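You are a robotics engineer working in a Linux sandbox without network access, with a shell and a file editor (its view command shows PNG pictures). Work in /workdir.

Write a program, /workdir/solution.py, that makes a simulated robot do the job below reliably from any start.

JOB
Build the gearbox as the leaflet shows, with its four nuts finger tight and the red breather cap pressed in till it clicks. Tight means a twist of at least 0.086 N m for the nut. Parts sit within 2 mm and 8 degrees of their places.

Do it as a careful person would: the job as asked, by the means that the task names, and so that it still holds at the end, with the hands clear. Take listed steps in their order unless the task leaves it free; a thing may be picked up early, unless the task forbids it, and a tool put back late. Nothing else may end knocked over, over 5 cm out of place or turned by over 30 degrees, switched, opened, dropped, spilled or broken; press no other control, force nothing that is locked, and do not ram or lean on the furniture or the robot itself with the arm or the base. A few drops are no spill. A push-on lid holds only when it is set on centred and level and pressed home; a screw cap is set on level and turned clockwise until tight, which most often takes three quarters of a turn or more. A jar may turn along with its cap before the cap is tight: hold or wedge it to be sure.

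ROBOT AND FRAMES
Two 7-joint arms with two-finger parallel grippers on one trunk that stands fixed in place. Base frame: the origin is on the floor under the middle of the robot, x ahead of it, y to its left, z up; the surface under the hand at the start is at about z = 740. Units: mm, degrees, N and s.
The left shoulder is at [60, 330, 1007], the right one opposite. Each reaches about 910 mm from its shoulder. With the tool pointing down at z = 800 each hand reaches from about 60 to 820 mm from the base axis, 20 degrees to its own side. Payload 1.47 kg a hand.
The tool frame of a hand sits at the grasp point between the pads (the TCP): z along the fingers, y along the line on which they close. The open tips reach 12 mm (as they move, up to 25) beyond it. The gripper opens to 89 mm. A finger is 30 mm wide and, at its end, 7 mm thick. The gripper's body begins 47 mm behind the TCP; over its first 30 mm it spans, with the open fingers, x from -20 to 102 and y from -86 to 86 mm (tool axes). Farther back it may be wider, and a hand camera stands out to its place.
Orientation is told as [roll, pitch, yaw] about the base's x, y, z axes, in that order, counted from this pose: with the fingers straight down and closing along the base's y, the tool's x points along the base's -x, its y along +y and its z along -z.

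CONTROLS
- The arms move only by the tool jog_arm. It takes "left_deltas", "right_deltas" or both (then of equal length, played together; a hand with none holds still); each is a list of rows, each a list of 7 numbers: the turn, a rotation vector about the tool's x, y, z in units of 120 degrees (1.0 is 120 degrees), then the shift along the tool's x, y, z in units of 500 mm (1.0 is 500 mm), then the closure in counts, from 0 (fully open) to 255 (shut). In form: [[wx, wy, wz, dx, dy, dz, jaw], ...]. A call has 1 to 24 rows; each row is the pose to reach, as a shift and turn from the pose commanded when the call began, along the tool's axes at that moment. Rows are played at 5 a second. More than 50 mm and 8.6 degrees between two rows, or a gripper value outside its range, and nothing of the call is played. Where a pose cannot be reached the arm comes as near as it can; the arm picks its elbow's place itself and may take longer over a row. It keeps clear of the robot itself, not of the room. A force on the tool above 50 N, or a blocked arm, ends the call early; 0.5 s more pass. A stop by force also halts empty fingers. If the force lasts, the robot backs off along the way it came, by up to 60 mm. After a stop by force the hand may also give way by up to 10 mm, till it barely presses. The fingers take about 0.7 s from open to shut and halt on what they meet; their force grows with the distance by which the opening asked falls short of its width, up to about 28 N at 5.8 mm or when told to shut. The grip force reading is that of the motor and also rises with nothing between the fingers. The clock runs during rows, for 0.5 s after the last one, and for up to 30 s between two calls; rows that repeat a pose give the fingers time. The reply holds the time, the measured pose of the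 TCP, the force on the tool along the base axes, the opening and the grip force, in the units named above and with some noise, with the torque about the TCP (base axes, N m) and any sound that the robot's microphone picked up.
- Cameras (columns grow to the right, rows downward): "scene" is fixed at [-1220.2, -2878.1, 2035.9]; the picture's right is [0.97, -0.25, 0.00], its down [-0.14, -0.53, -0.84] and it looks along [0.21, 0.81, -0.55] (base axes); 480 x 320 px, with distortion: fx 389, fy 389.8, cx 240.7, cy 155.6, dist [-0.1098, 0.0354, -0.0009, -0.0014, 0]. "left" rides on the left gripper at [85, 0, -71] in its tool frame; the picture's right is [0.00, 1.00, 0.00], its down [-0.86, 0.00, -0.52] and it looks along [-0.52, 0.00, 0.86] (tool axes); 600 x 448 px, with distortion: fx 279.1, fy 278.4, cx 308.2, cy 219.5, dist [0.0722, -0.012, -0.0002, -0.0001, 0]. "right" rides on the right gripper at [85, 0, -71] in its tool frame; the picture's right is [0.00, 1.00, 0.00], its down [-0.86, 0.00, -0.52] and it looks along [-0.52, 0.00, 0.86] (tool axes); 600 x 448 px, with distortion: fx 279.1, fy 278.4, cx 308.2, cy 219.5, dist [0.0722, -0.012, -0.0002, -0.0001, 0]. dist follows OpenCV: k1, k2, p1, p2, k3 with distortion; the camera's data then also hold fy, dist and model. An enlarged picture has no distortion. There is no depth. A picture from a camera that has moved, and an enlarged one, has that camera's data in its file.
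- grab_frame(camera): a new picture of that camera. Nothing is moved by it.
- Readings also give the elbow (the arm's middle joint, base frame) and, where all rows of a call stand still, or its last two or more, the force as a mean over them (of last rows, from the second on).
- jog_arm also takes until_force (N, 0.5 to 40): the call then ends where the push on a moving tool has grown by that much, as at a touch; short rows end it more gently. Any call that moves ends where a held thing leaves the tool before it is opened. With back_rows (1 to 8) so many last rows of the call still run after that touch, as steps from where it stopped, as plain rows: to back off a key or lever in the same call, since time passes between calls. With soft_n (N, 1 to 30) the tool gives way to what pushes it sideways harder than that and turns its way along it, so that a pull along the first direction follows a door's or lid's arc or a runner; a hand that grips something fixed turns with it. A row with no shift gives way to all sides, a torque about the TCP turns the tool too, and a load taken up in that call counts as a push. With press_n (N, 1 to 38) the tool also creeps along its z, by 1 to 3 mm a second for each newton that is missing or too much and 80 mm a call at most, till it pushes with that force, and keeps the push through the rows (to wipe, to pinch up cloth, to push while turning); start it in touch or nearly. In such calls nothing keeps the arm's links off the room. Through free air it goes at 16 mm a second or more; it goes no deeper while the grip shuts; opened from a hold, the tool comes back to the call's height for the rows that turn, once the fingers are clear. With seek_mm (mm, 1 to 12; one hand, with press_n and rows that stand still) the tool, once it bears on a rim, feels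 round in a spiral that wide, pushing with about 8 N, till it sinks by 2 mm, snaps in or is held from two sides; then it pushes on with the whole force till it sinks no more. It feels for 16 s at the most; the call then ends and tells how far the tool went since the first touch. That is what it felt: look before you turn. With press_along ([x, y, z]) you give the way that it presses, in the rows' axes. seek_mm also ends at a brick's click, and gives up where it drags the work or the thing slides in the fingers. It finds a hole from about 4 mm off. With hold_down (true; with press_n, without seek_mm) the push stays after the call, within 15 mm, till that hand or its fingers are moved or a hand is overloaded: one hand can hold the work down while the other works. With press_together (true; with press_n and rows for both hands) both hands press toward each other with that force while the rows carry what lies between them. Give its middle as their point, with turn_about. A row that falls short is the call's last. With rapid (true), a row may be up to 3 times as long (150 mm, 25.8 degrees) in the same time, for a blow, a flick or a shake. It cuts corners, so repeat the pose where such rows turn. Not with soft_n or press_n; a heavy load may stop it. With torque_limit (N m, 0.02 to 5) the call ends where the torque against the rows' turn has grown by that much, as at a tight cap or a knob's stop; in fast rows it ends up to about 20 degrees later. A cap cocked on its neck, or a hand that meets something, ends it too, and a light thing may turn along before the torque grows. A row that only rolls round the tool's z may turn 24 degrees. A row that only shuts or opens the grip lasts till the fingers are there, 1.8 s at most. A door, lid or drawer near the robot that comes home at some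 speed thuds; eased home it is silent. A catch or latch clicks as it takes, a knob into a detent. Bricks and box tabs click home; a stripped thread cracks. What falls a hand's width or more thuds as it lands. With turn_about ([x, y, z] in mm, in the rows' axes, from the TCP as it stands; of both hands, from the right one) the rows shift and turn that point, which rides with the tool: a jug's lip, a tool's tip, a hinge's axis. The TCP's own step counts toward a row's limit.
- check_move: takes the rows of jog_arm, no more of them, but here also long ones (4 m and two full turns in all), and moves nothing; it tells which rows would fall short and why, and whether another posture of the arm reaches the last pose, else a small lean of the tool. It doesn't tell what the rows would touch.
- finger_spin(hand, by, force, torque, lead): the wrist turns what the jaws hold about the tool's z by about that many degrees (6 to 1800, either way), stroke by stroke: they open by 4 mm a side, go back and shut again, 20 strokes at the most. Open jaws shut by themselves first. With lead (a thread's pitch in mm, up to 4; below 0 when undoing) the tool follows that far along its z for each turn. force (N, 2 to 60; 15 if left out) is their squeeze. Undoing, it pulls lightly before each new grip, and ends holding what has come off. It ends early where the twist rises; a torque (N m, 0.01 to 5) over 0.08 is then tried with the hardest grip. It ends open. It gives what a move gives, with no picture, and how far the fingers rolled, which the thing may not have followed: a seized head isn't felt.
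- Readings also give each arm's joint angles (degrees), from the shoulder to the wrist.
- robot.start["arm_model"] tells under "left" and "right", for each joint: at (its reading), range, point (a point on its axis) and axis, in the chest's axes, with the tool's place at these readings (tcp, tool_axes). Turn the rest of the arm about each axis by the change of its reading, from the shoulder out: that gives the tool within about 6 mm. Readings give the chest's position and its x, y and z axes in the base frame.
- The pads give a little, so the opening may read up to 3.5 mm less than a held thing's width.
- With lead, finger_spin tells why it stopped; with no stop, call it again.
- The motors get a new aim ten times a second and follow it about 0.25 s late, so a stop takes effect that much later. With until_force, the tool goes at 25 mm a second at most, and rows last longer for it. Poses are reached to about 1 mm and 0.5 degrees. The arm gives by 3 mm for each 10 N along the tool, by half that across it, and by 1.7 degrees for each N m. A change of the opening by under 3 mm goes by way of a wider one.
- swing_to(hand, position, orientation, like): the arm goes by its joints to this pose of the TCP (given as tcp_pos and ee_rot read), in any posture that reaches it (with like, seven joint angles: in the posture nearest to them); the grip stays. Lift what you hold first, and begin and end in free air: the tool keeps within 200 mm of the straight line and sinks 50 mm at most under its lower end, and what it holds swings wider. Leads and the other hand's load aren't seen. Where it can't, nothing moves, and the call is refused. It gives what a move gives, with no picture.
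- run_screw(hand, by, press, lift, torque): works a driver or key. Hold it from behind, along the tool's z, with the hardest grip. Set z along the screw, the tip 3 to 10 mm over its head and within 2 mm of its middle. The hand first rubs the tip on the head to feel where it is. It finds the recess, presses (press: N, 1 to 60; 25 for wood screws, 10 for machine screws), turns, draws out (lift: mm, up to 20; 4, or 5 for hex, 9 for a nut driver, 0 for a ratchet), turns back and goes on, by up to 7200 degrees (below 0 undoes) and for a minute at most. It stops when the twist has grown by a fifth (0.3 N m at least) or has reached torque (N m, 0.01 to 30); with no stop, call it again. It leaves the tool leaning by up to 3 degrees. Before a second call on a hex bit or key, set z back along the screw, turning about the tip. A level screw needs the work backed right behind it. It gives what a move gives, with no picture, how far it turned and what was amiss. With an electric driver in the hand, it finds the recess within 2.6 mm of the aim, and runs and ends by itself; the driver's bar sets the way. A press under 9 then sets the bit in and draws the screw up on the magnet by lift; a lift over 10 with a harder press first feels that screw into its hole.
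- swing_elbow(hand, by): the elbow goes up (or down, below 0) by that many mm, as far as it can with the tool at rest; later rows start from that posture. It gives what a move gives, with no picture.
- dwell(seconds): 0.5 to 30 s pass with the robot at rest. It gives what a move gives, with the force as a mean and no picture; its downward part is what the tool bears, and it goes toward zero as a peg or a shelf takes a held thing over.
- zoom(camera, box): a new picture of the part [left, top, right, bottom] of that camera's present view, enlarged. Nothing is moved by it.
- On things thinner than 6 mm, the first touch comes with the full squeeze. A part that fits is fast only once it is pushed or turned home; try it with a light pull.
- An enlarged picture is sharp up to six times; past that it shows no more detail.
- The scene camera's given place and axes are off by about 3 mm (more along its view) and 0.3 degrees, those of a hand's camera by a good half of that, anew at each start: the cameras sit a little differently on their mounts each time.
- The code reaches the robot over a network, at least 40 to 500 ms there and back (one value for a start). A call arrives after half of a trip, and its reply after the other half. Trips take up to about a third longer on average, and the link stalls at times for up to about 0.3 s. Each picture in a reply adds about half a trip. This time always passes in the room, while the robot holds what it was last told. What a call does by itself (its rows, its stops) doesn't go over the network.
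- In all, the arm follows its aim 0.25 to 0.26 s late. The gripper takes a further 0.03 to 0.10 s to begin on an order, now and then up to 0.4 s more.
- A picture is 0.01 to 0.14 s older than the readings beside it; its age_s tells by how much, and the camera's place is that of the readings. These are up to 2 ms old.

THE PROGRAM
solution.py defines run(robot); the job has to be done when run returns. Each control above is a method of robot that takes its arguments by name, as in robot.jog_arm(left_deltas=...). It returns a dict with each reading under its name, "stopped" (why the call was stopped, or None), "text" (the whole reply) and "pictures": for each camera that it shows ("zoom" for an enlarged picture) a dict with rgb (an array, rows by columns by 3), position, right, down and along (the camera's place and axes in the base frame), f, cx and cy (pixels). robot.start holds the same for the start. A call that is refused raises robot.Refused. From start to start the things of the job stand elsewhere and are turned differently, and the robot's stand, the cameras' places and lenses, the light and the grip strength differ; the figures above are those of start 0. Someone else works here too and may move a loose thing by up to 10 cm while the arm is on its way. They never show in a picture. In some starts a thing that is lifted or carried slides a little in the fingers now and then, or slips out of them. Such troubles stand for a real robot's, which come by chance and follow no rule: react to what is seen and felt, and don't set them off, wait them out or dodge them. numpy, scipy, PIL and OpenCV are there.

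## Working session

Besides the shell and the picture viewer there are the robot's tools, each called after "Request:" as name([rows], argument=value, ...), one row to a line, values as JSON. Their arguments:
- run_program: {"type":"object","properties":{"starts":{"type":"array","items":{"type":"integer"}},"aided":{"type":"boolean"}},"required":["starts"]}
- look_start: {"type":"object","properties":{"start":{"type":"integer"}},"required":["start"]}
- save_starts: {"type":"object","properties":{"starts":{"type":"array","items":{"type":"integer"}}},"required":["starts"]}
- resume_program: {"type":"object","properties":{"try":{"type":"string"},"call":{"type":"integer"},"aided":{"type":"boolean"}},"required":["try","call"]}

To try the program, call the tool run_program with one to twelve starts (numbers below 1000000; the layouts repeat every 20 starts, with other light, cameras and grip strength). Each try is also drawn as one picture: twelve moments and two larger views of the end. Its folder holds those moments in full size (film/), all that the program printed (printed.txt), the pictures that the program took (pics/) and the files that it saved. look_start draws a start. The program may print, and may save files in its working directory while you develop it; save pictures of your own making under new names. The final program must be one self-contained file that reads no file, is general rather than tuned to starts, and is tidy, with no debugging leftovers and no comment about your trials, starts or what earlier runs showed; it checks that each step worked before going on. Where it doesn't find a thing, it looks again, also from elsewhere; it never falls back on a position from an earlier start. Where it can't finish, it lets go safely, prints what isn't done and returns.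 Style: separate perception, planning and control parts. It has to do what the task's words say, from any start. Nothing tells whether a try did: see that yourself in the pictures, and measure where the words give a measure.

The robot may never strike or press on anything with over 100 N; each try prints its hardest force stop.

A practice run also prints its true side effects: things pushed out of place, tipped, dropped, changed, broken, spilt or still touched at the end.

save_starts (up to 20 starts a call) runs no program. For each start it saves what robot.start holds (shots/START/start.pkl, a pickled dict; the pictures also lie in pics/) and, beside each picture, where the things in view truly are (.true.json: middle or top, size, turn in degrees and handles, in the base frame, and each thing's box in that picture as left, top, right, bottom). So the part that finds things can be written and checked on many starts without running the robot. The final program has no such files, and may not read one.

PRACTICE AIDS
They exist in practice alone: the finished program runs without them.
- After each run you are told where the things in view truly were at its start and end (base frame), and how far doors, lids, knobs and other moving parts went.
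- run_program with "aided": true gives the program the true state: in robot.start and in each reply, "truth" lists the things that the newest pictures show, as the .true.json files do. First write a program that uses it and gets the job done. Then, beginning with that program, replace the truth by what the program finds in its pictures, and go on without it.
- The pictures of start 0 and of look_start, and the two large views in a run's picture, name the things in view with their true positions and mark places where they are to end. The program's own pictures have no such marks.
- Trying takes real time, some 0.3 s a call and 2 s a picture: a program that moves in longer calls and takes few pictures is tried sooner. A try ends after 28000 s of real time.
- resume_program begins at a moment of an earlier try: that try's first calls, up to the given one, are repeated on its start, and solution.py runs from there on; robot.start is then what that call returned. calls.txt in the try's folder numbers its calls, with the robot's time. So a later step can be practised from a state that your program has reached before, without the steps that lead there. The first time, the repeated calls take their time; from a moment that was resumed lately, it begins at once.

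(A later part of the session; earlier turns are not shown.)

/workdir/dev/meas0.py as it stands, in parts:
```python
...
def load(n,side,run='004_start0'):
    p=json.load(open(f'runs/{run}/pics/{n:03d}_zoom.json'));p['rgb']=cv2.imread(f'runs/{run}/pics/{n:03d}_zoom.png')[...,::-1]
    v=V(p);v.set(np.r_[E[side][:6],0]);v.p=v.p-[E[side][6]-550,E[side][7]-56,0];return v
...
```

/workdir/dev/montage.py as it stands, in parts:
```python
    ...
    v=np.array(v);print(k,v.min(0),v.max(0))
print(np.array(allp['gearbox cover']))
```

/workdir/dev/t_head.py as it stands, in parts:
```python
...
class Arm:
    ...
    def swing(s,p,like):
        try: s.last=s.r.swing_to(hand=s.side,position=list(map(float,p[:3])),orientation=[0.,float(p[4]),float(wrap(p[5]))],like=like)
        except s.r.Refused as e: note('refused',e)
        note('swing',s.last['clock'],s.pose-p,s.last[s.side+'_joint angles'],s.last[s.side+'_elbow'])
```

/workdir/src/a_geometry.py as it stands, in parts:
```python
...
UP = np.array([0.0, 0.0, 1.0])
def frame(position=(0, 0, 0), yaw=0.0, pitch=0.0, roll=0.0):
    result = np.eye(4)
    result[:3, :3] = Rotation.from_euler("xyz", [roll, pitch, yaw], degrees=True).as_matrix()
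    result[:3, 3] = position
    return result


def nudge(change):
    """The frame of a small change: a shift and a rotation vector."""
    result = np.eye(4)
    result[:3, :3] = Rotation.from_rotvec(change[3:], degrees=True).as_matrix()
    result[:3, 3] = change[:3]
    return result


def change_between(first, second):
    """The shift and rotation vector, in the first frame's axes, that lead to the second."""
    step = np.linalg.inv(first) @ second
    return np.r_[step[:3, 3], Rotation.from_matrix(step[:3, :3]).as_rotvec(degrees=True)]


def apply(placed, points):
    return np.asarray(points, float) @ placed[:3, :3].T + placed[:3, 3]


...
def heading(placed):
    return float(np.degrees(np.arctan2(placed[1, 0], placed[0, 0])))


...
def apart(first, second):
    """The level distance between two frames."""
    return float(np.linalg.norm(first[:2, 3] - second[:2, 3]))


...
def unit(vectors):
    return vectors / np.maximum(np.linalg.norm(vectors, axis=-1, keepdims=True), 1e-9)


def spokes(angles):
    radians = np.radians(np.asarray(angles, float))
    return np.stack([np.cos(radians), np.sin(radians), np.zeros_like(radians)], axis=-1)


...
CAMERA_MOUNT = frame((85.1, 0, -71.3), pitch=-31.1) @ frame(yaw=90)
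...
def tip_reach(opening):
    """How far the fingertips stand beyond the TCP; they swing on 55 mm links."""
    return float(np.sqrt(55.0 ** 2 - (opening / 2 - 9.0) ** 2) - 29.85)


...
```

```bash
cd /workdir
cat > src/b_parts.py <<'E'

@dataclass
class Solid:
    """A box with rounded upright corners about the origin of a frame; also serves as cylinder."""
    placed: np.ndarray
    half: np.ndarray
    rounding: float = 0.0

    def moved(self, by):
        return Solid(by @ self.placed, self.half, self.rounding)

    def distance(self, points):
        beyond = np.abs((points - self.placed[:3, 3]) @ self.placed[:3, :3]) - self.half
        x, y, z = beyond[..., 0] + self.rounding, beyond[..., 1] + self.rounding, beyond[..., 2]
        level = (np.hypot(np.maximum(x, 0), np.maximum(y, 0))
                 + np.minimum(np.maximum(x, y), 0) - self.rounding)
        return (np.hypot(np.maximum(level, 0), np.maximum(z, 0))
                + np.minimum(np.maximum(level, z), 0))

    def hull(self, margin):
        around = spokes(np.arange(15, 360, 30))
        rim = np.sign(around) * (self.half - self.rounding) + around * (self.rounding + margin)
        return apply(self.placed, np.vstack([rim - UP * self.half, rim + UP * self.half]))


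def box(half_x, half_y, bottom, top, centre=(0, 0), rounding=0.0):
    return Solid(frame((*centre, (bottom + top) / 2)),
                 np.array([half_x, half_y, (top - bottom) / 2]), rounding)


def cylinder(radius, bottom, top, centre=(0, 0)):
    return box(radius, radius, bottom, top, centre, radius)


# An edge is a row of six numbers: a point and the direction in which the edge runs there.

def circle(radius, height, centre=(0, 0), count=48):
    outward = spokes(np.arange(count) * 360 / count)
    return np.hstack([outward * radius + [*centre, height], np.cross(UP, outward)])


def line(start, end, count):
    start, end = np.asarray(start, float), np.asarray(end, float)
    points = start + np.outer(np.arange(1, count + 1) / (count + 1), end - start)
    return np.hstack([points, np.tile(unit(end - start), (count, 1))])


def polygon(corners, count):
    return np.vstack([line(a, b, count) for a, b in zip(corners, np.roll(corners, -1, axis=0))])


def rectangle(half_x, half_y, height, centre=(0, 0), count=16):
    signs = np.array([[1, 1, 0], [-1, 1, 0], [-1, -1, 0], [1, -1, 0]])
    return polygon(signs * [half_x, half_y, 0] + [*centre, height], count)


def hexagon(radius, height, count=8):
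    return polygon(spokes(np.arange(0, 360, 60)) * radius + UP * height, count)


def hexagon_ribs(radius, bottom, top, count):
    return np.vstack([line(corner + UP * bottom, corner + UP * top, count)
                      for corner in spokes(np.arange(0, 360, 60)) * radius])


def teeth(number, root, tip, height, phase):
    knee = tip - 1.9
    tooth = np.vstack([line((a, side * wide, height), (b, side * narrow, height), 1)
                       for side in (-1, 1)
                       for a, wide, b, narrow in ((root, 1.1, knee, 1.1), (knee, 1.1, tip, 0.4))])
    gap = moved_edges(circle(root, height, count=1), frame(yaw=180 / number))
    return np.vstack([moved_edges(np.vstack([tooth, gap]), frame(yaw=(k + phase) * 360 / number))
                      for k in range(number)])


def moved_edges(edges, by):
    return np.hstack([apply(by, edges[:, :3]), edges[:, 3:] @ by[:3, :3].T])


@dataclass(eq=False)
class Kind:
    """What a sort of thing looks like and how it is held, about the middle of its foot."""
    name: str
    edges: list
    solids: list
    level: float                # the height of its most telling edges
    period: float = 0.0         # the turn after which it fits again; 0 where it is round
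    look_period: float = 0.0    # the turn after which it looks the same again
    flanks: tuple = ()          # radius, bottom and top of the cylinders whose outline shows
    grip_width: float = 0.0
    grip_height: float = 0.0    # where the fingertips end

    @property
    def height(self):
        return max(solid.placed[2, 3] + solid.half[2] for solid in self.solids)

    @property
    def radius(self):
        return max(max(solid.half[:2]) for solid in self.solids)


# The case and the cover have their y axis along the shafts, toward the yellow mark.
BENCH_HEIGHT = 740.0
SEATS = ((0.0, 48.0), (0.0, 6.0), (0.0, -36.0))
STUDS = ((-33.2, -68.2), (33.2, 68.2), (33.2, -68.2), (-33.2, 68.2))
BREATHER_HOLE = (31.0, -15.0)
CASE_FLOOR, CASE_RINGS, CASE_RIM, STUD_TOP = 8.0, 12.0, 28.0, 75.0
COVER_PLATE, COVER_SEAT, COVER_RINGS = 38.0, 39.2, 47.3
SHAFT_COLLAR, HEXAGON_TOP, SHAFT_SHOULDER = 8.0, 49.5, 55.5
TOOTH_HEIGHT, GEAR_HEIGHT = 12.0, 20.5
THREAD_PITCH = 1.25


def seat_rings(height):
    return [circle(radius, height, seat) for seat in SEATS for radius in (16.25, 18.65)]


def hexagon_shaft(name, collar_top, length):
    return Kind(
        name,
        [circle(3.3, length, count=24), circle(4.7, length - 1.5, count=24),
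         circle(5.7, SHAFT_SHOULDER - 0.5, count=24), circle(8.3, collar_top),
         circle(8.3, SHAFT_COLLAR), hexagon(6.8, collar_top, 6), hexagon(6.8, HEXAGON_TOP, 6),
         hexagon_ribs(6.8, collar_top, HEXAGON_TOP, 14)],
        [cylinder(4.7, 0, length - 1.5), cylinder(3.3, 0, length),
         cylinder(8.3, SHAFT_COLLAR, collar_top), cylinder(5.8, collar_top, SHAFT_SHOULDER - 0.5)],
        level=HEXAGON_TOP, period=60, look_period=60,
        flanks=((4.7, SHAFT_SHOULDER, length - 1.5), (8.3, SHAFT_COLLAR, collar_top)),
        grip_width=11.8, grip_height=34.0)


def gear(name, number, root, tip, phase):
    return Kind(
        name,
        [hexagon(7.7, GEAR_HEIGHT, 12), circle(11.0, GEAR_HEIGHT),
         teeth(number, root, tip, TOOTH_HEIGHT, phase)],
        [cylinder(tip, 0, TOOTH_HEIGHT), cylinder(11.0, 0, GEAR_HEIGHT)],
        level=GEAR_HEIGHT, period=60, look_period=180, grip_width=22.0, grip_height=13.5)


BEARING = Kind(
    "ball bearing", [circle(radius, 9.0) for radius in (5.8, 7.1, 8.5, 11.7, 13.1, 14.3)],
    [cylinder(15.0, 0, 9.0)], level=9.0, grip_width=30.0, grip_height=3.5)
PINION_SHAFT = Kind(
    "pinion shaft",
    [circle(3.3, 85.0, count=24), circle(4.7, 83.5, count=24), teeth(14, 11.3, 15.6, 22.0, 0)],
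    [cylinder(4.7, 0, 83.5), cylinder(3.3, 0, 85.0), cylinder(15.6, 10.0, 22.0),
     cylinder(5.8, 22.0, SHAFT_SHOULDER)],
    level=22.0, look_period=360 / 14,
    flanks=((4.7, SHAFT_SHOULDER, 83.5), (5.8, 22.0, SHAFT_SHOULDER)),
    grip_width=11.6, grip_height=34.0)
SHORT_SHAFT = hexagon_shaft("short shaft", 10.0, 69.0)
LONG_SHAFT = hexagon_shaft("long shaft", 30.5, 85.0)
LARGE_GEAR = gear("large gear", 28, 25.4, 29.8, 0.5)
SMALL_GEAR = gear("small gear", 14, 11.3, 15.6, 0)
NUT = Kind(
    "nut", [hexagon(7.45, 11.5), circle(4.3, 11.7, count=36), hexagon(7.45, 0.5),
            hexagon_ribs(7.45, 0.5, 11.5, 6)],
    [cylinder(6.5, 0.5, 11.5)], level=11.5, period=60, look_period=60,
    grip_width=13.0, grip_height=4.0)
CAP = Kind(
    "breather cap", [circle(6.5, 22.0), circle(8.0, 20.5), circle(8.0, 8.5)],
    [cylinder(8.0, 8.5, 20.5), cylinder(6.5, 7.0, 22.0), cylinder(4.3, 0, 7.0)],
    level=22.0, flanks=((8.0, 8.5, 20.5),), grip_width=16.0, grip_height=12.0)
COVER = Kind(
    "cover",
    seat_rings(COVER_RINGS) + [rectangle(20.3, 3.4, COVER_PLATE, (0, 73.9), 10)]
    + [circle(5.0, COVER_PLATE, hole, 20) for hole in (*STUDS, BREATHER_HOLE)],
    [box(45, 80, 0, COVER_PLATE, rounding=8)]
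    + [cylinder(18.65, COVER_PLATE, COVER_RINGS, seat) for seat in SEATS],
    level=COVER_RINGS, period=360, look_period=360, grip_width=37.3, grip_height=39.5)
CASE = Kind(
    "gear case", seat_rings(CASE_RINGS) + [rectangle(30.2, 3.0, CASE_FLOOR, (0, 89.2), 8)]
    + [circle(2.7, STUD_TOP, stud, 12) for stud in STUDS],
    [box(55, 95, 0, CASE_FLOOR, rounding=8)]
    + [box(2.2, 80, 0, CASE_RIM, (x, 0)) for x in (-42.8, 42.8)]
    + [box(45, 2.2, 0, CASE_RIM, (0, y)) for y in (-77.8, 77.8)]
    + [cylinder(11, 0, CASE_RIM, stud) for stud in STUDS]
    + [cylinder(3.8, 0, STUD_TOP, stud) for stud in STUDS],
    level=CASE_RINGS, look_period=360)
BLOCK = Kind(
    "shaft block",
    [rectangle(25, 105, 13.0, count=30)] + [circle(5.5, 13.0, (0, y), 20) for y in (-27.5, 27.5)],
    [box(25, 105, 0, 13.0)], level=13.0, look_period=180)
BLOCK_SOCKETS = ((0.0, -82.5, 5.0), (0.0, 82.5, 5.0))
LEAFLET = Kind(
    "leaflet", [line((0, -212, 0), (0, 212, 0), 200)],
    [box(3, 215, 0, 310, (3, 0)).moved(frame(pitch=30)), box(40, 215, 0, 200, (155, 0)),
     box(70, 215, 0, 95, (125, 0))], level=0.0)


@dataclass(eq=False)
class Thing:
    kind: Kind
    placed: np.ndarray

    @property
    def position(self):
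        return self.placed[:3, 3]

    @property
    def solids(self):
        return [solid.moved(self.placed) for solid in self.kind.solids]


def solids_of(things):
    return [solid for thing in things for solid in thing.solids]

E
cat > src/c_perception.py <<'E'

# ======================================================================================
# Perception
# ======================================================================================

class View:
    """A picture together with the place of the camera that took it."""

    def __init__(self, picture, mount_error=np.zeros(6), bias=np.zeros(3)):
        self.rgb = np.ascontiguousarray(picture["rgb"])
        axes = np.array([picture["right"], picture["down"], picture["along"]]).T
        self.told = frame(picture["position"])
        self.told[:3, :3] = Rotation.from_matrix(axes).as_matrix()
        self.focal = np.array([picture["f"], picture.get("fy", picture["f"])])
        self.centre = np.array([picture["cx"], picture["cy"]])
        self.distortion = np.asarray(picture.get("dist", (0.0, 0.0)))[:2]
        self.clear = np.ones(self.rgb.shape[:2], np.uint8)
        self.correct(mount_error, bias)

    def correct(self, mount_error, bias):
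        unbiased = frame(-bias) @ self.told
        self.tool = unbiased @ np.linalg.inv(CAMERA_MOUNT)
        self.camera = unbiased @ nudge(mount_error)
        self.eye = self.camera[:3, 3]

    def stretch(self, flat):
        squared = np.minimum(np.sum(flat * flat, axis=-1, keepdims=True), 3.0)
        return 1 + squared * (self.distortion[0] + squared * self.distortion[1])

    def project(self, points):
        local = (points - self.eye) @ self.camera[:3, :3]
        flat = local[..., :2] / np.maximum(local[..., 2:], 5.0)
        return flat * self.stretch(flat) * self.focal + self.centre

    def on_level(self, pixels, height):
        """Where the rays through these pixels meet the level plane at this height."""
        seen = flat = (np.asarray(pixels, float) - self.centre) / self.focal
        for _ in range(6):
            flat = seen / self.stretch(flat)
        rays = np.concatenate([flat, np.ones_like(flat[..., :1])], -1) @ self.camera[:3, :3].T
        return self.eye + rays * (height - self.eye[2]) / np.minimum(rays[..., 2:], -0.05)

    def pixels_per_mm(self, point):
        return self.focal[0] / max((point - self.eye) @ self.camera[:3, 2], 50.0)

    def smoothed(self, sigma):
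        """The picture on a scale on which edges count about alike in light and shade."""
        return cv2.GaussianBlur(np.log(self.rgb.astype(np.float32) + 30), (0, 0), sigma)

    def covered_by(self, solids, margin):
        mask = np.zeros(self.rgb.shape[:2], np.uint8)
        for solid in solids:
            corners = np.clip(self.project(solid.hull(margin)), -20000, 20000).astype(np.int32)
            cv2.fillConvexPoly(mask, cv2.convexHull(corners), 1)
        return mask

    def mask_hand(self, opening):
        self.clear = 1 - self.covered_by([s.moved(self.tool) for s in finger_solids(opening)], 4)
        self.clear[-22:] = 0


def sample(image, pixels):
    pixels = pixels.astype(np.float32)
    return cv2.remap(image, pixels[..., 0], pixels[..., 1], cv2.INTER_LINEAR,
                     borderMode=cv2.BORDER_CONSTANT if image.ndim == 2 else cv2.BORDER_REPLICATE)


def visible_edges(kind, placed, eye, blockers=()):
    """The edges of a thing that can be seen from the eye, in the thing's own frame."""
    inverse = np.linalg.inv(placed)
    eye = apply(inverse, eye)
    sideways = unit(np.cross(UP, eye))
    outline = [line(side * radius * sideways + UP * bottom, side * radius * sideways + UP * top,
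                    int((top - bottom) / 1.5))
               for radius, bottom, top in kind.flanks for side in (-1, 1)]
    edges = np.vstack(kind.edges + outline)
    sight = edges[:, None, :3] + unit(eye - edges[:, None, :3]) * np.geomspace(1, 110, 36)[:, None]
    hidden = np.zeros(len(edges), bool)
    for solid in kind.solids + [blocker.moved(inverse) for blocker in blockers]:
        hidden |= solid.distance(sight).min(axis=1) < -0.3
    return edges[~hidden]


def direction_field(views, plane, half, step):
    """Edge directions (as doubled angles) in a square of a plane, averaged over the views."""
    ticks = np.arange(-half, half + 1) * step
    points = apply(plane, np.stack([*np.meshgrid(ticks, ticks), np.zeros((len(ticks),) * 2)], -1))
    total, weight = 0.0, 0.0
    for view in views:
        pixels = view.project(points)
        blur = float(np.clip(0.5 * step * view.pixels_per_mm(plane[:3, 3]), 0.6,
                             step * view.focal[0] / 250))
        flat = sample(view.smoothed(max(blur, 0.6)), pixels)
        seen = cv2.erode(sample(view.clear, pixels), np.ones((3, 3), np.uint8))
        dx, dy = (cv2.Sobel(flat, cv2.CV_32F, *order, scale=1 / 8) for order in ((1, 0), (0, 1)))
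        xx, yy, xy = (dx * dx).sum(-1), (dy * dy).sum(-1), (dx * dy).sum(-1)
        total = total + np.dstack([xx - yy, 2 * xy]) * (seen / (xx + yy + 0.04 ** 2))[..., None]
        weight = weight + seen
    return (total / np.maximum(weight, min(len(views), 2))[..., None]).astype(np.float32)


def search(views, kind, guess, span, turns, step, blockers=()):
    """Slides and turns a thing's edges over its level; gives the best frame and its score."""
    plane = guess @ frame((0, 0, kind.level))
    eye = apply(np.linalg.inv(plane), views[0].eye)
    outlines = []
    for turn in turns:
        edges = visible_edges(kind, guess @ frame(yaw=turn),
                              views[0].eye if len(views) == 1 else apply(guess, UP * 1000), blockers)
        edges = moved_edges(edges, frame((0, 0, -kind.level), turn))
        ends = np.stack([edges[:, :3], edges[:, :3] + 0.01 * edges[:, 3:]])
        if len(views) == 1:
            ends = eye + (ends - eye) * eye[2] / (eye[2] - ends[..., 2:])
        outlines.append((ends[0, :, :2] / step, unit(ends[1, :, :2] - ends[0, :, :2])))
    size = int(max(np.abs(points).max() for points, _ in outlines)) + 2
    reach = int(span / step)
    field = cv2.GaussianBlur(direction_field(views, plane, size + reach, step), (0, 0), 0.6)
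    best = (guess, -1.0)
    for turn, (points, along) in zip(turns, outlines):
        template = np.zeros((2 * size + 1, 2 * size + 1, 2), np.float32)
        column, row = np.round(points + size).astype(int).T
        np.add.at(template, (row, column),
                  np.c_[along[:, 1] ** 2 - along[:, 0] ** 2, -2 * along[:, 0] * along[:, 1]])
        _, score, _, at = cv2.minMaxLoc(cv2.matchTemplate(field, template, cv2.TM_CCORR))
        if score / len(points) > best[1]:
            shift = (np.array(at) - reach) * step
            best = (guess @ frame((*shift, 0), turn), score / len(points))
    return best


@dataclass
class EdgeMatch:
    """Model points of a thing, each paired with the nearest strong edge in one view."""
    view: View
    points: np.ndarray
    pixels: np.ndarray
    normals: np.ndarray
    weights: np.ndarray

    def misses(self, placed):
        offsets = self.view.project(apply(placed, self.points)) - self.pixels
        return np.sum(offsets * self.normals, axis=1)


def match_edges(view, image, edges, placed, reach):
    points = apply(placed, edges[:, :3])
    pixels = view.project(points)
    inside = sample(view.clear, pixels[None])[0] > 0
    along = unit(view.project(points + 0.01 * edges[:, 3:] @ placed[:3, :3].T) - pixels)
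    normals = along[:, ::-1] * [1, -1]
    scale = view.pixels_per_mm(points.mean(axis=0))
    offsets = np.linspace(-1, 1, 41) * max(reach * scale, 2.0)
    probes = pixels[:, None] + normals[:, None] * offsets[:, None]

    def slope(direction):
        shift = 0.7 * direction[:, None]
        return np.linalg.norm(sample(image, probes + shift) - sample(image, probes - shift), axis=-1)

    across = slope(normals)
    peaks = np.zeros_like(across)
    peaks[:, 1:-1] = (across[:, 1:-1] >= across[:, :-2]) & (across[:, 1:-1] > across[:, 2:])
    peaks *= across * (across > 1.5 * slope(along))
    best = np.argmax(peaks * np.exp(-np.linspace(-1, 1, 41) ** 2), axis=1)
    rows = np.arange(len(best))
    weights = np.clip(peaks[rows, best] / 0.04 - 0.4, 0, 1) * inside
    return EdgeMatch(view, edges[:, :3], probes[rows, best], normals / scale, weights)


ON_ITS_FOOT = np.array([5.0, 5.0, 0.01, 0.01, 0.01, 20.0])


def refine(views, kind, guess, freedom=ON_ITS_FOOT, blockers=(), expected=None):
    """Fits a thing's edges to the views; gives its frame and the share of edges that fit.

    The freedom tells how far the shift and the turn may well be from the expected frame.
    """
    expected = guess if expected is None else expected
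    images = [view.smoothed(0.9) for view in views]
    change = change_between(expected, guess)
    for reach in (0.9, 0.6, 0.4, 0.3):
        placed = expected @ nudge(change)
        matches = [match_edges(view, image, visible_edges(kind, placed, view.eye, blockers),
                               placed, reach) for view, image in zip(views, images)]

        def residuals(trial):
            misses = np.concatenate([match.misses(expected @ nudge(trial)) * match.weights
                                     for match in matches])
            return np.r_[soften(misses, reach / 4), 0.3 * trial / freedom]

        change = least_squares(residuals, change, method="lm", max_nfev=70).x
    placed = expected @ nudge(change)
    return placed, float(np.mean(np.concatenate(
        [match.weights * (np.abs(match.misses(placed)) < 0.25) for match in matches])))


def soften(misses, scale):
    """Residuals whose squares grow only slowly for outliers."""
    return np.sign(misses) * scale * np.sqrt(np.log1p((misses / scale) ** 2))


def turns_of(kind, step):
    if not kind.look_period:
        return [0.0]
    count = int(np.ceil(np.radians(kind.look_period) * kind.radius / (1.6 * step)))
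    return np.arange(count) * kind.look_period / count


def locate(view, kind, guess, span, blockers=()):
    """The exact frame of a thing that stands near the guess, and how well it fits."""
    step = max(0.3, kind.radius / 60)
    placed, _ = search([view], kind, guess, span, turns_of(kind, step), step, blockers)
    return refine([view], kind, placed, blockers=blockers)


def calibrate(views, readings, case):
    """Finds a hand camera's mount error and bias, and the case, from views round the case."""
    bias = np.mean([view.told[:3, 3] - apply(tool, CAMERA_MOUNT[:3, 3])
                    for view, tool in zip(views, readings)], axis=0)
    matches = []
    for view in views:
        view.correct(np.zeros(6), bias)
        placed, _ = search([view], CASE, case, 12, np.arange(-3, 3.1, 0.75), 0.5)
        placed, fit = refine([view], CASE, placed, np.array([5, 5, 3, 0.5, 0.5, 3.0]))
        if fit > 0.4:
            edges = visible_edges(CASE, placed, view.eye)
            matches.append(match_edges(view, view.smoothed(0.9), edges[edges[:, 2] == CASE_RINGS],
                                       placed, 0.4))
    if len(matches) < 3:
        return None

    def residuals(trial):
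        for match in matches:
            match.view.correct(trial[:6], bias)
        placed = case @ frame((*trial[6:8], 0), trial[8])
        misses = np.concatenate([match.misses(placed) * match.weights for match in matches])
        return np.r_[soften(misses, 0.15), 0.1 * trial[:3], 0.8 * trial[3:6]]

    solved = least_squares(residuals, np.zeros(9)).x
    return solved[:6], bias, case @ frame((*solved[6:8], 0), solved[8])


def colour_masks(view):
    """Pixel masks of the parts' colours, judged against the bench top's own colour."""
    rgb = cv2.GaussianBlur(view.rgb.astype(np.float32), (0, 0), 0.7) + 8
    pixels = rgb[view.clear > 0][::7]
    brightness = pixels.sum(axis=1)
    bench = np.median(pixels[brightness > 0.8 * np.percentile(brightness, 85)], axis=0)
    red, green, blue = np.moveaxis(np.log(rgb / bench), -1, 0)
    return {"blue": (blue - red > 0.4) & (blue - green > 0.2),
            "red": (red - green > 0.35) & (red - green > 2 * (green - blue)),
            "yellow": (green - blue > 0.2) & (red - green > -0.03) & (red - blue > 0.3),
            "green": (green - red > 0.12) & (blue - green < 0.1),
            "dark": np.maximum(red, blue) < -0.95}


def yellow_share(views, placed, mark):
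    """How yellow the views are, on average, along a mark on the case or the cover."""
    points = apply(placed, np.add(mark, np.outer(np.linspace(-15, 15, 7), [1, 0, 0])))
    return np.mean([sample(colour_masks(view)["yellow"].astype(np.float32),
                           view.project(points)[None]) for view in views])


def find_marked(views, kind, centre, span):
    """Finds the case or the cover by its rings, and its heading by the yellow mark."""
    mark = (0, 89.2, CASE_FLOOR) if kind is CASE else (0, 73.9, COVER_PLATE)
    rings = Kind(kind.name, [moved_edges(ring, frame((0, -SEATS[1][1], 0)))
                             for ring in seat_rings(kind.level)], [], kind.level)
    middle, _ = search(views, rings, frame((*centre[:2], BENCH_HEIGHT)), span,
                       np.arange(0, 180, 3.0), 1.6)
    middle, score = search(views, rings, middle, 6, np.arange(-3, 3.1, 0.75), 0.8)
    ways = [middle @ frame(yaw=turn) @ frame((0, -SEATS[1][1], 0)) for turn in (0, 180)]
    shares = [yellow_share(views, way, mark) for way in ways]
    note('marked', kind.name, score, shares, ways[0][:3, 3], heading(ways[0]))  #dbg
    return Thing(kind, ways[np.argmax(shares)]) if score > 0.3 and max(shares) > 0.03 else None


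def find_leaflet(views, case):
    """Finds the foot of the leaflet, which stands behind the case."""
    placed, score = search(views, LEAFLET, case @ frame((230, 0, 0)), 190,
                           np.arange(-32, 32.1, 0.6), 2.0)
    note('leaflet', score, placed[:3, 3], heading(placed))  #dbg
    return Thing(LEAFLET, placed) if score > 0.3 else None


def on_bench(case, points, margin=0.0):
    """Whether points lie on the stretch of bench round the case that the parts are laid out on."""
    x, y, _ = np.moveaxis(apply(np.linalg.inv(case), points), -1, 0)
    return (x > margin - 225) & (x < 420 - margin) & (np.abs(y) < 630 - margin)


def blobs(mask, closing):
    kernel = cv2.getStructuringElement(cv2.MORPH_ELLIPSE, (closing, closing))
    closed = cv2.morphologyEx(mask.astype(np.uint8), cv2.MORPH_CLOSE, kernel)
    for contour in cv2.findContours(closed, cv2.RETR_EXTERNAL, cv2.CHAIN_APPROX_NONE)[0]:
        if len(contour) >= 12:
            yield contour


def spot_parts(view, case, solids):
    """Roughly finds the loose parts that one wide view shows whole and clear of the solids."""
    rows, columns = view.clear.shape
    ground = view.on_level(np.dstack(np.meshgrid(np.arange(columns), np.arange(rows))), BENCH_HEIGHT)
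    steep = unit(view.eye - ground)[..., 2] > 0.55
    usable = (view.clear & (1 - view.covered_by(solids, 3)) & on_bench(case, ground) & steep)
    inner = cv2.erode(usable, np.ones((3, 3), np.uint8), borderValue=0)
    masks = colour_masks(view)
    image = view.smoothed(0.8)
    contrast = np.hypot(*(cv2.Sobel(image, cv2.CV_32F, *order, scale=1 / 8)
                          for order in ((1, 0), (0, 1)))).max(axis=-1)
    busy = (contrast > 0.045) | masks["blue"] | masks["red"] | masks["yellow"] | masks["dark"]
    found = []
    for contour in blobs(busy & (usable > 0), 3):
        outline = contour[:, 0]
        filled = cv2.drawContours(np.zeros_like(usable), [contour], 0, 1, -1)
        share = {name: mask[filled > 0].mean() for name, mask in masks.items()}
        flat = view.on_level(outline, BENCH_HEIGHT + 8)[:, :2].astype(np.float32)
        sight = unit(view.eye - np.r_[flat.mean(axis=0), BENCH_HEIGHT])
        area = cv2.contourArea(flat) * sight[2]
        cut = 1 - inner[outline[:, 1], outline[:, 0]].mean()
        kind, colour = classify(share, area, cut)
        if DEBUG_BLOBS is not None: DEBUG_BLOBS.append((kind, flat.mean(axis=0), area, cut, share, contour))  #dbg
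        if kind is None:
            continue
        if colour:
            core = np.argwhere(masks[colour] & (filled > 0))
        else:
            depth = cv2.distanceTransform(filled, cv2.DIST_L2, 3)
            core = np.argwhere(depth > 0.75 * depth.max())
        middle = view.on_level(core[:, ::-1].mean(axis=0), BENCH_HEIGHT + 0.6 * kind.level)
        found.append(Thing(kind, frame((*middle[:2], BENCH_HEIGHT))))
    return found, usable


def classify(share, area, cut):
    """The kind of part that a patch is, and the colour that marks its middle."""
    if cut > 0.3:
        return None, None
    if share["yellow"] > 0.3 and 1200 < area < 5500:
        return LARGE_GEAR, "yellow"
    if share["red"] > 0.2 and 120 < area < 1000:
        return CAP, "red"
    if share["blue"] > 0.08 and 350 < area < 1700:
        return BEARING, "blue"
    if max(share["yellow"], share["red"], share["blue"], share["green"]) > 0.25:
        return None, None
    if share["dark"] > 0.35 and 550 < area < 1900:
        return SMALL_GEAR, "dark"
    if cut < 0.1 and 110 < area < 600:
        return NUT, None
    if cut < 0.2 and 650 < area < 2200:
        return PINION_SHAFT, None
    return None, None


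def merge_sightings(sightings):
    """Joins sightings of the same part; gives each part with the number of its sightings."""
    groups = []
    for thing in sightings:
        group = next((g for g in groups if apart(g[0].placed, thing.placed) < 18), None)
        if group is None:
            groups.append([thing])
        else:
            group.append(thing)
    merged = []
    for group in groups:
        kinds = [thing.kind for thing in group]
        kind = max(kinds, key=kinds.count)
        middle = np.median([thing.position for thing in group if thing.kind is kind], axis=0)
        merged.append((Thing(kind, frame(middle)), kinds.count(kind)))
    return sorted(merged, key=lambda entry: -entry[1])


def find_block(views, case):
    """Finds the blue block in which the two plain shafts stand."""
    patches = []
    for view in views:
        for contour in blobs(colour_masks(view)["blue"] & (view.clear > 0), 5):
            flat = view.on_level(contour[:, 0], BENCH_HEIGHT + BLOCK.level)
            area = cv2.contourArea(flat[:, :2].astype(np.float32))
            if 4000 < area < 18000 and on_bench(case, flat, -20).all():
                patches.append((abs(area - 11500), tuple(flat.mean(axis=0)[:2])))
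    if not patches:
        return None
    placed, _ = search(views, BLOCK, frame((*min(patches)[1], BENCH_HEIGHT)), 70,
                       np.arange(-90, 90, 1.5), 1.6)
    placed, score = search(views, BLOCK, placed, 5, np.arange(-2, 2.1, 0.5), 0.8)
    note('block', score, placed[:3, 3], heading(placed))  #dbg
    return Thing(BLOCK, placed) if score > 0.3 else None

E
cat >> src/b_parts.py <<'E'

def finger_solids(opening):
    """The pads, their backings and their links, in the tool frame."""
    tip, gap = tip_reach(opening), opening / 2
    return [solid for side in (-1, 1) for solid in (
        box(15, 3.5, tip - 39, tip, (0, side * (gap + 3.5))),
        box(9, 3.5, tip - 39, tip - 8, (0, side * (gap + 10.5))),
        box(14, 17, tip - 62, tip - 37, (0, side * (gap + 15))))]


def hand_solids(opening):
    """The fingers, the gripper's body, its camera and the wrist, in the tool frame."""
    return finger_solids(opening) + [
        box(14, opening / 2 + 42, -85, -44), box(26, 44, -80, -46), box(42, 52, -230, -77),
        box(58, 18, -120, -75), box(18, 18, -100, -53, (86, 0)), box(20, 8, -120, -75, (55, 0))]

E
cat > dev/lib.py <<'E'
import glob,pickle,json,time,sys
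DEBUG_BLOBS=None
def note(*a): print(*a)
for f in sorted(glob.glob('/workdir/src/*.py')): exec(compile(open(f).read(),f,'exec'))
np.set_printoptions(suppress=True,precision=2,linewidth=200)
def truth_of(start,log=()):
    th={}
    for c in ['left','right','scene']:
        for t in json.load(open(f'/workdir/shots/{start%20}/pics/000_{c}.true.json'))['things']: th[(t['name'],tuple(t['centre']))]=t
    for l in log:
        for t in l[2]: th[(t['name'],tuple(t['centre']))]=t
    return list(th.values())
def draw(view,kind,placed,im=None,col=(0,255,0),blockers=()):
    im=view.rgb.copy() if im is None else im
    for u,v in view.project(apply(placed,visible_edges(kind,placed,view.eye,blockers)[:,:3])):
        if 0<=u<im.shape[1]-1 and 0<=v<im.shape[0]-1: im[int(v):int(v)+2,int(u):int(u)+2]=col
    return im
def sheet(ims,cols,name,sc=1):
    ims=[cv2.resize(i,None,fx=sc,fy=sc,interpolation=cv2.INTER_AREA) for i in ims]
    h=max(i.shape[0] for i in ims);w=max(i.shape[1] for i in ims);M=np.zeros((-(-len(ims)//cols)*h,cols*w,3),np.uint8)
    for k,i in enumerate(ims): M[k//cols*h:k//cols*h+i.shape[0],k%cols*w:k%cols*w+i.shape[1]]=i
    cv2.imwrite(f'/workdir/view/{name}.png',M[...,::-1])
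E
cat > dev/test_survey.py <<'E'
import lib
from lib import *
import collections
stats=collections.defaultdict(list)
for st in (4,7,10,13,15,17):
    log=pickle.load(open(f'runs/006_start{st}/log.pkl','rb'));tr=truth_of(st,log)
    views=[View(l[1]) for l in log]
    for v in views: v.mask_hand(89)
    t=time.time()
    print('== start',st,[(t['name'],t['centre'][:2],t['yaw']) for t in tr if t['name'] in('gear case','gearbox cover','leaflet','shaft block')])
    case=find_marked(views,CASE,(500,20),170);cover=find_marked(views,COVER,(520,100),480);leaf=find_leaflet(views,case.placed);block=find_block(views,case.placed)
    sol=solids_of([case,cover,leaf,block]+[Thing(LONG_SHAFT,block.placed@frame(s)) for s in BLOCK_SOCKETS])
    S=[];ims=[]
    for v in views:
        lib.DEBUG_BLOBS=[]
        f,us=spot_parts(v,case.placed,sol);S+=f
        im=v.rgb.copy();im[us==0]//=2
        for k,m,a,c,sh,ct in lib.DEBUG_BLOBS:
            n=min(tr,key=lambda t:np.hypot(*(m-t['centre'][:2])))
            nm=n['name'] if np.hypot(*(m-n['centre'][:2]))<(40 if 'pinion' in n['name'] else 15) else 'none'
            if c<.1: stats[nm].append([a,*sh.values()])
            cv2.drawContours(im,[ct],0,(255,0,255) if k else (0,255,255),1)
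            if k: cv2.putText(im,k.name[:7],tuple(map(int,ct[0,0])),0,.4,(255,0,0))
        ims.append(im)
    if st==13: sheet(ims[1:],3,'a')
    M=merge_sightings(S);used=set();o=[]
    for th,n in M:
        i=min(range(len(tr)),key=lambda i:np.hypot(*(th.position[:2]-tr[i]['centre'][:2])));e=np.hypot(*(th.position[:2]-tr[i]['centre'][:2]))
        if e<12 and tr[i]['name']==th.kind.name: used.add(i);o.append(f'{th.kind.name[:3]}{n}:{e:.1f}')
        else: print('  FALSE',th.kind.name,th.position,n)
    print(' '.join(o));print('  MISSED',[(t['name'],t['centre']) for i,t in enumerate(tr) if i not in used and t['name'] not in('gear case','gearbox cover','leaflet','shaft block','short shaft','long shaft')],time.time()-t)
for k,v in stats.items(): print(k,len(v),np.percentile(v,2,axis=0),np.percentile(v,98,axis=0))
E
python3 dev/test_survey.py
```

```text
== start 4 [('gearbox cover', [580.0, 314.0], -174.0), ('shaft block', [327.0, 320.0], -92.0)]
marked gear case 0.8514891730414497 [np.float32(0.2), np.float32(0.0)] [500.08  49.2  740.  ] 0.7500000000000001
marked cover 0.8607383304172092 [np.float32(0.0), np.float32(0.22008929)] [591.57 315.03 740.  ] 96.00000000000001
leaflet 0.8389541625976562 [654.54  15.22 740.  ] -4.249999999999937
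block 0.7541993141174317 [326.08 320.38 740.  ] -2.500000000000001
  FALSE pinion shaft [ 300.02 -313.6   740.  ] 1
  FALSE pinion shaft [294.36 -78.26 740.  ] 1
  FALSE pinion shaft [280.44 348.92 740.  ] 1
  FALSE nut [286.86 511.54 740.  ] 1
  FALSE nut [488.02 292.02 740.  ] 1
lar5:5.3 bal4:1.0 nut3:1.2 nut3:0.2 nut3:2.3 lar3:3.6 bal3:2.7 bal3:2.6 bal3:2.8 bal3:2.7 bre3:0.7 bal2:3.0 nut2:1.0 pin2:2.6
  MISSED [('small gear', [300.0, 5.0, 750.0])] 5.297083139419556
== start 7 [('gearbox cover', [620.0, 274.0], 81.0), ('shaft block', [429.0, 345.0], -95.0)]
marked gear case 0.7408021291097006 [np.float32(0.2), np.float32(0.0)] [548.72  49.2  740.  ] -0.7500000000000001
marked cover 0.8683269288804796 [np.float32(0.21700613), np.float32(0.0)] [620.95 272.45 740.  ] 171.0
leaflet 0.4822953414916992 [789.55 -41.96 740.  ] 4.450000000000088
block 0.6782972812652588 [428.8  345.02 740.  ] -5.0
  FALSE pinion shaft [ 329.8  -395.81  740.  ] 1
  FALSE pinion shaft [ 336.68 -352.37  740.  ] 1
  FALSE pinion shaft [337.67 -53.21 740.  ] 1
  FALSE nut [569.11 293.63 740.  ] 1
  FALSE pinion shaft [331.28 187.91 740.  ] 1
bal4:3.1 bre4:1.4 bal3:3.4 bal3:2.4 bal3:2.1 nut3:2.9 lar3:3.8 pin3:1.6 bal2:2.2 nut2:5.4 lar2:9.1 sma2:3.9 nut2:4.5 bal1:2.7
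  MISSED [('nut', [742.0, 4.0, 746.0])] 5.26288366317749
== start 10 [('gearbox cover', [458.0, 248.0], 45.0)]
marked gear case 0.8178913858201768 [np.float32(0.2), np.float32(0.0)] [398.32  48.4  740.  ] -0.7500000000000001
marked cover 0.8259672058953179 [np.float32(0.3), np.float32(0.0)] [457.55 247.26 740.  ] 135.75
leaflet 0.7423206329345703 [611.32 123.62 740.  ] -2.7499999999999285
block 0.766779899597168 [299.2  339.27 740.  ] 7.499999999999999
lar4:5.8 bal4:4.3 bal4:6.3 sma3:1.5 bal3:4.5 lar3:3.0 bal3:4.5 nut3:2.2 pin3:2.4 bal2:4.0 nut2:3.3 bal2:3.7 nut2:2.7 nut1:4.8 bre1:2.6
  MISSED [] 5.380604028701782
== start 13 [('gearbox cover', [469.0, 202.0], 133.0), ('gear case', [400.0, -50.0], -90.0)]
marked gear case 0.743894894917806 [np.float32(0.3), np.float32(0.0)] [398.4 -50.  740. ] 0.0
marked cover 0.812766604953342 [np.float32(0.0), np.float32(0.3)] [478.68 192.14 740.  ] 42.0
leaflet 0.7185184478759765 [618.4  66.  740. ] -6.199999999999939
block 0.7385465621948242 [290.86 180.37 740.  ] 9.499999999999998
  FALSE breather cap [253.59 315.7  740.  ] 2
nut5:4.0 bal4:4.0 nut4:3.4 bal4:4.6 bal4:4.5 nut3:3.4 bal3:3.6 bal3:4.0 nut3:1.6 lar3:4.4 bal3:1.3 sma2:4.9
  MISSED [('pinion shaft', [242.0, -18.0, 782.0]), ('large gear', [224.0, -170.0, 750.0])] 5.807143926620483
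== start 15 [('gearbox cover', [678.0, 280.0], 95.0), ('shaft block', [507.0, 242.0], -90.0)]
marked gear case 0.6533232794867622 [np.float32(0.1), np.float32(0.0)] [599.28 -46.8  740.  ] 0.7500000000000001
marked cover 0.708171632554796 [np.float32(0.0), np.float32(0.2)] [679.75 266.74 740.  ] 5.250000000000001
leaflet 0.5040607833862305 [ 842.51 -139.62  740.  ] 7.150000000000092
block 0.595106554031372 [508.45 239.67 740.  ] 1.0
  FALSE pinion shaft [ 389.64 -278.7   740.  ] 1
  FALSE small gear [386.12 -68.15 740.  ] 1
  FALSE pinion shaft [380.63 367.25 740.  ] 1
  FALSE pinion shaft [384.21 275.5  740.  ] 1
  FALSE nut [617.57 309.78 740.  ] 1
  FALSE nut [620.55 265.7  740.  ] 1
  FALSE pinion shaft [381.58 -33.   740.  ] 1
bal4:4.1 lar4:6.6 bal3:3.5 sma3:6.7 bal3:3.0 bal3:3.0 bal3:3.2 pin3:0.9 bre3:3.1 bal2:3.4 nut2:3.8 nut2:6.9 nut2:6.4 nut1:3.4
  MISSED [('large gear', [752.0, -14.0, 750.0])] 5.6795549392700195
== start 17 [('gearbox cover', [658.0, 441.0], -83.0), ('shaft block', [503.0, 387.0], -122.0)]
marked gear case 0.762904167175293 [np.float32(0.2), np.float32(0.0)] [599.84  97.2  740.  ] -1.5000000000000002
marked cover 0.8277889357672797 [np.float32(0.26542968), np.float32(0.0)] [659.9  438.85 740.  ] 7.500000000000001
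leaflet 0.6785753631591797 [789.82 170.25 740.  ] -12.499999999999948
block 0.7660801410675049 [504.09 383.62 740.  ] -32.5
  FALSE pinion shaft [ 381.18 -387.93  740.  ] 1
  FALSE small gear [ 381.85 -288.82  740.  ] 1
  FALSE pinion shaft [ 381.35 -114.28  740.  ] 1
  FALSE nut [601.36 409.23 740.  ] 1
  FALSE nut [604.3  389.29 740.  ] 1
  FALSE small gear [384.51  48.08 740.  ] 1
  FALSE pinion shaft [382.76 -23.19 740.  ] 1
bre4:3.4 bal3:1.6 nut3:3.6 bal3:0.8 bal3:1.0 nut3:3.0 sma3:4.9 nut3:0.8 nut3:2.5 bal3:2.1 bal3:1.1 pin3:2.5 lar2:2.6 lar1:7.9 bal1:1.5
  MISSED [] 5.664501428604126
large gear 27 [1768.86    0.      0.      0.46    0.      0.  ] [3196.58    0.      0.      0.77    0.02    0.08]
nut 60 [215.28   0.     0.     0.     0.     0.  ] [323.59   0.     0.     0.     0.     0.11]
none 36 [0. 0. 0. 0. 0. 0.] [2719.09    0.      0.45    0.      0.      0.11]
ball bearing 97 [747.07   0.21   0.     0.     0.     0.  ] [985.39   0.35   0.     0.     0.     0.03]
breather cap 12 [352.35   0.     0.34   0.     0.     0.  ] [626.24   0.     0.62   0.     0.     0.  ]
pinion shaft 16 [3.26 0.   0.   0.   0.   0.  ] [1983.15    0.      0.      0.      0.      0.07]
small gear 12 [1002.84    0.      0.      0.      0.      0.27] [1119.27    0.      0.      0.      0.      0.69]
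```

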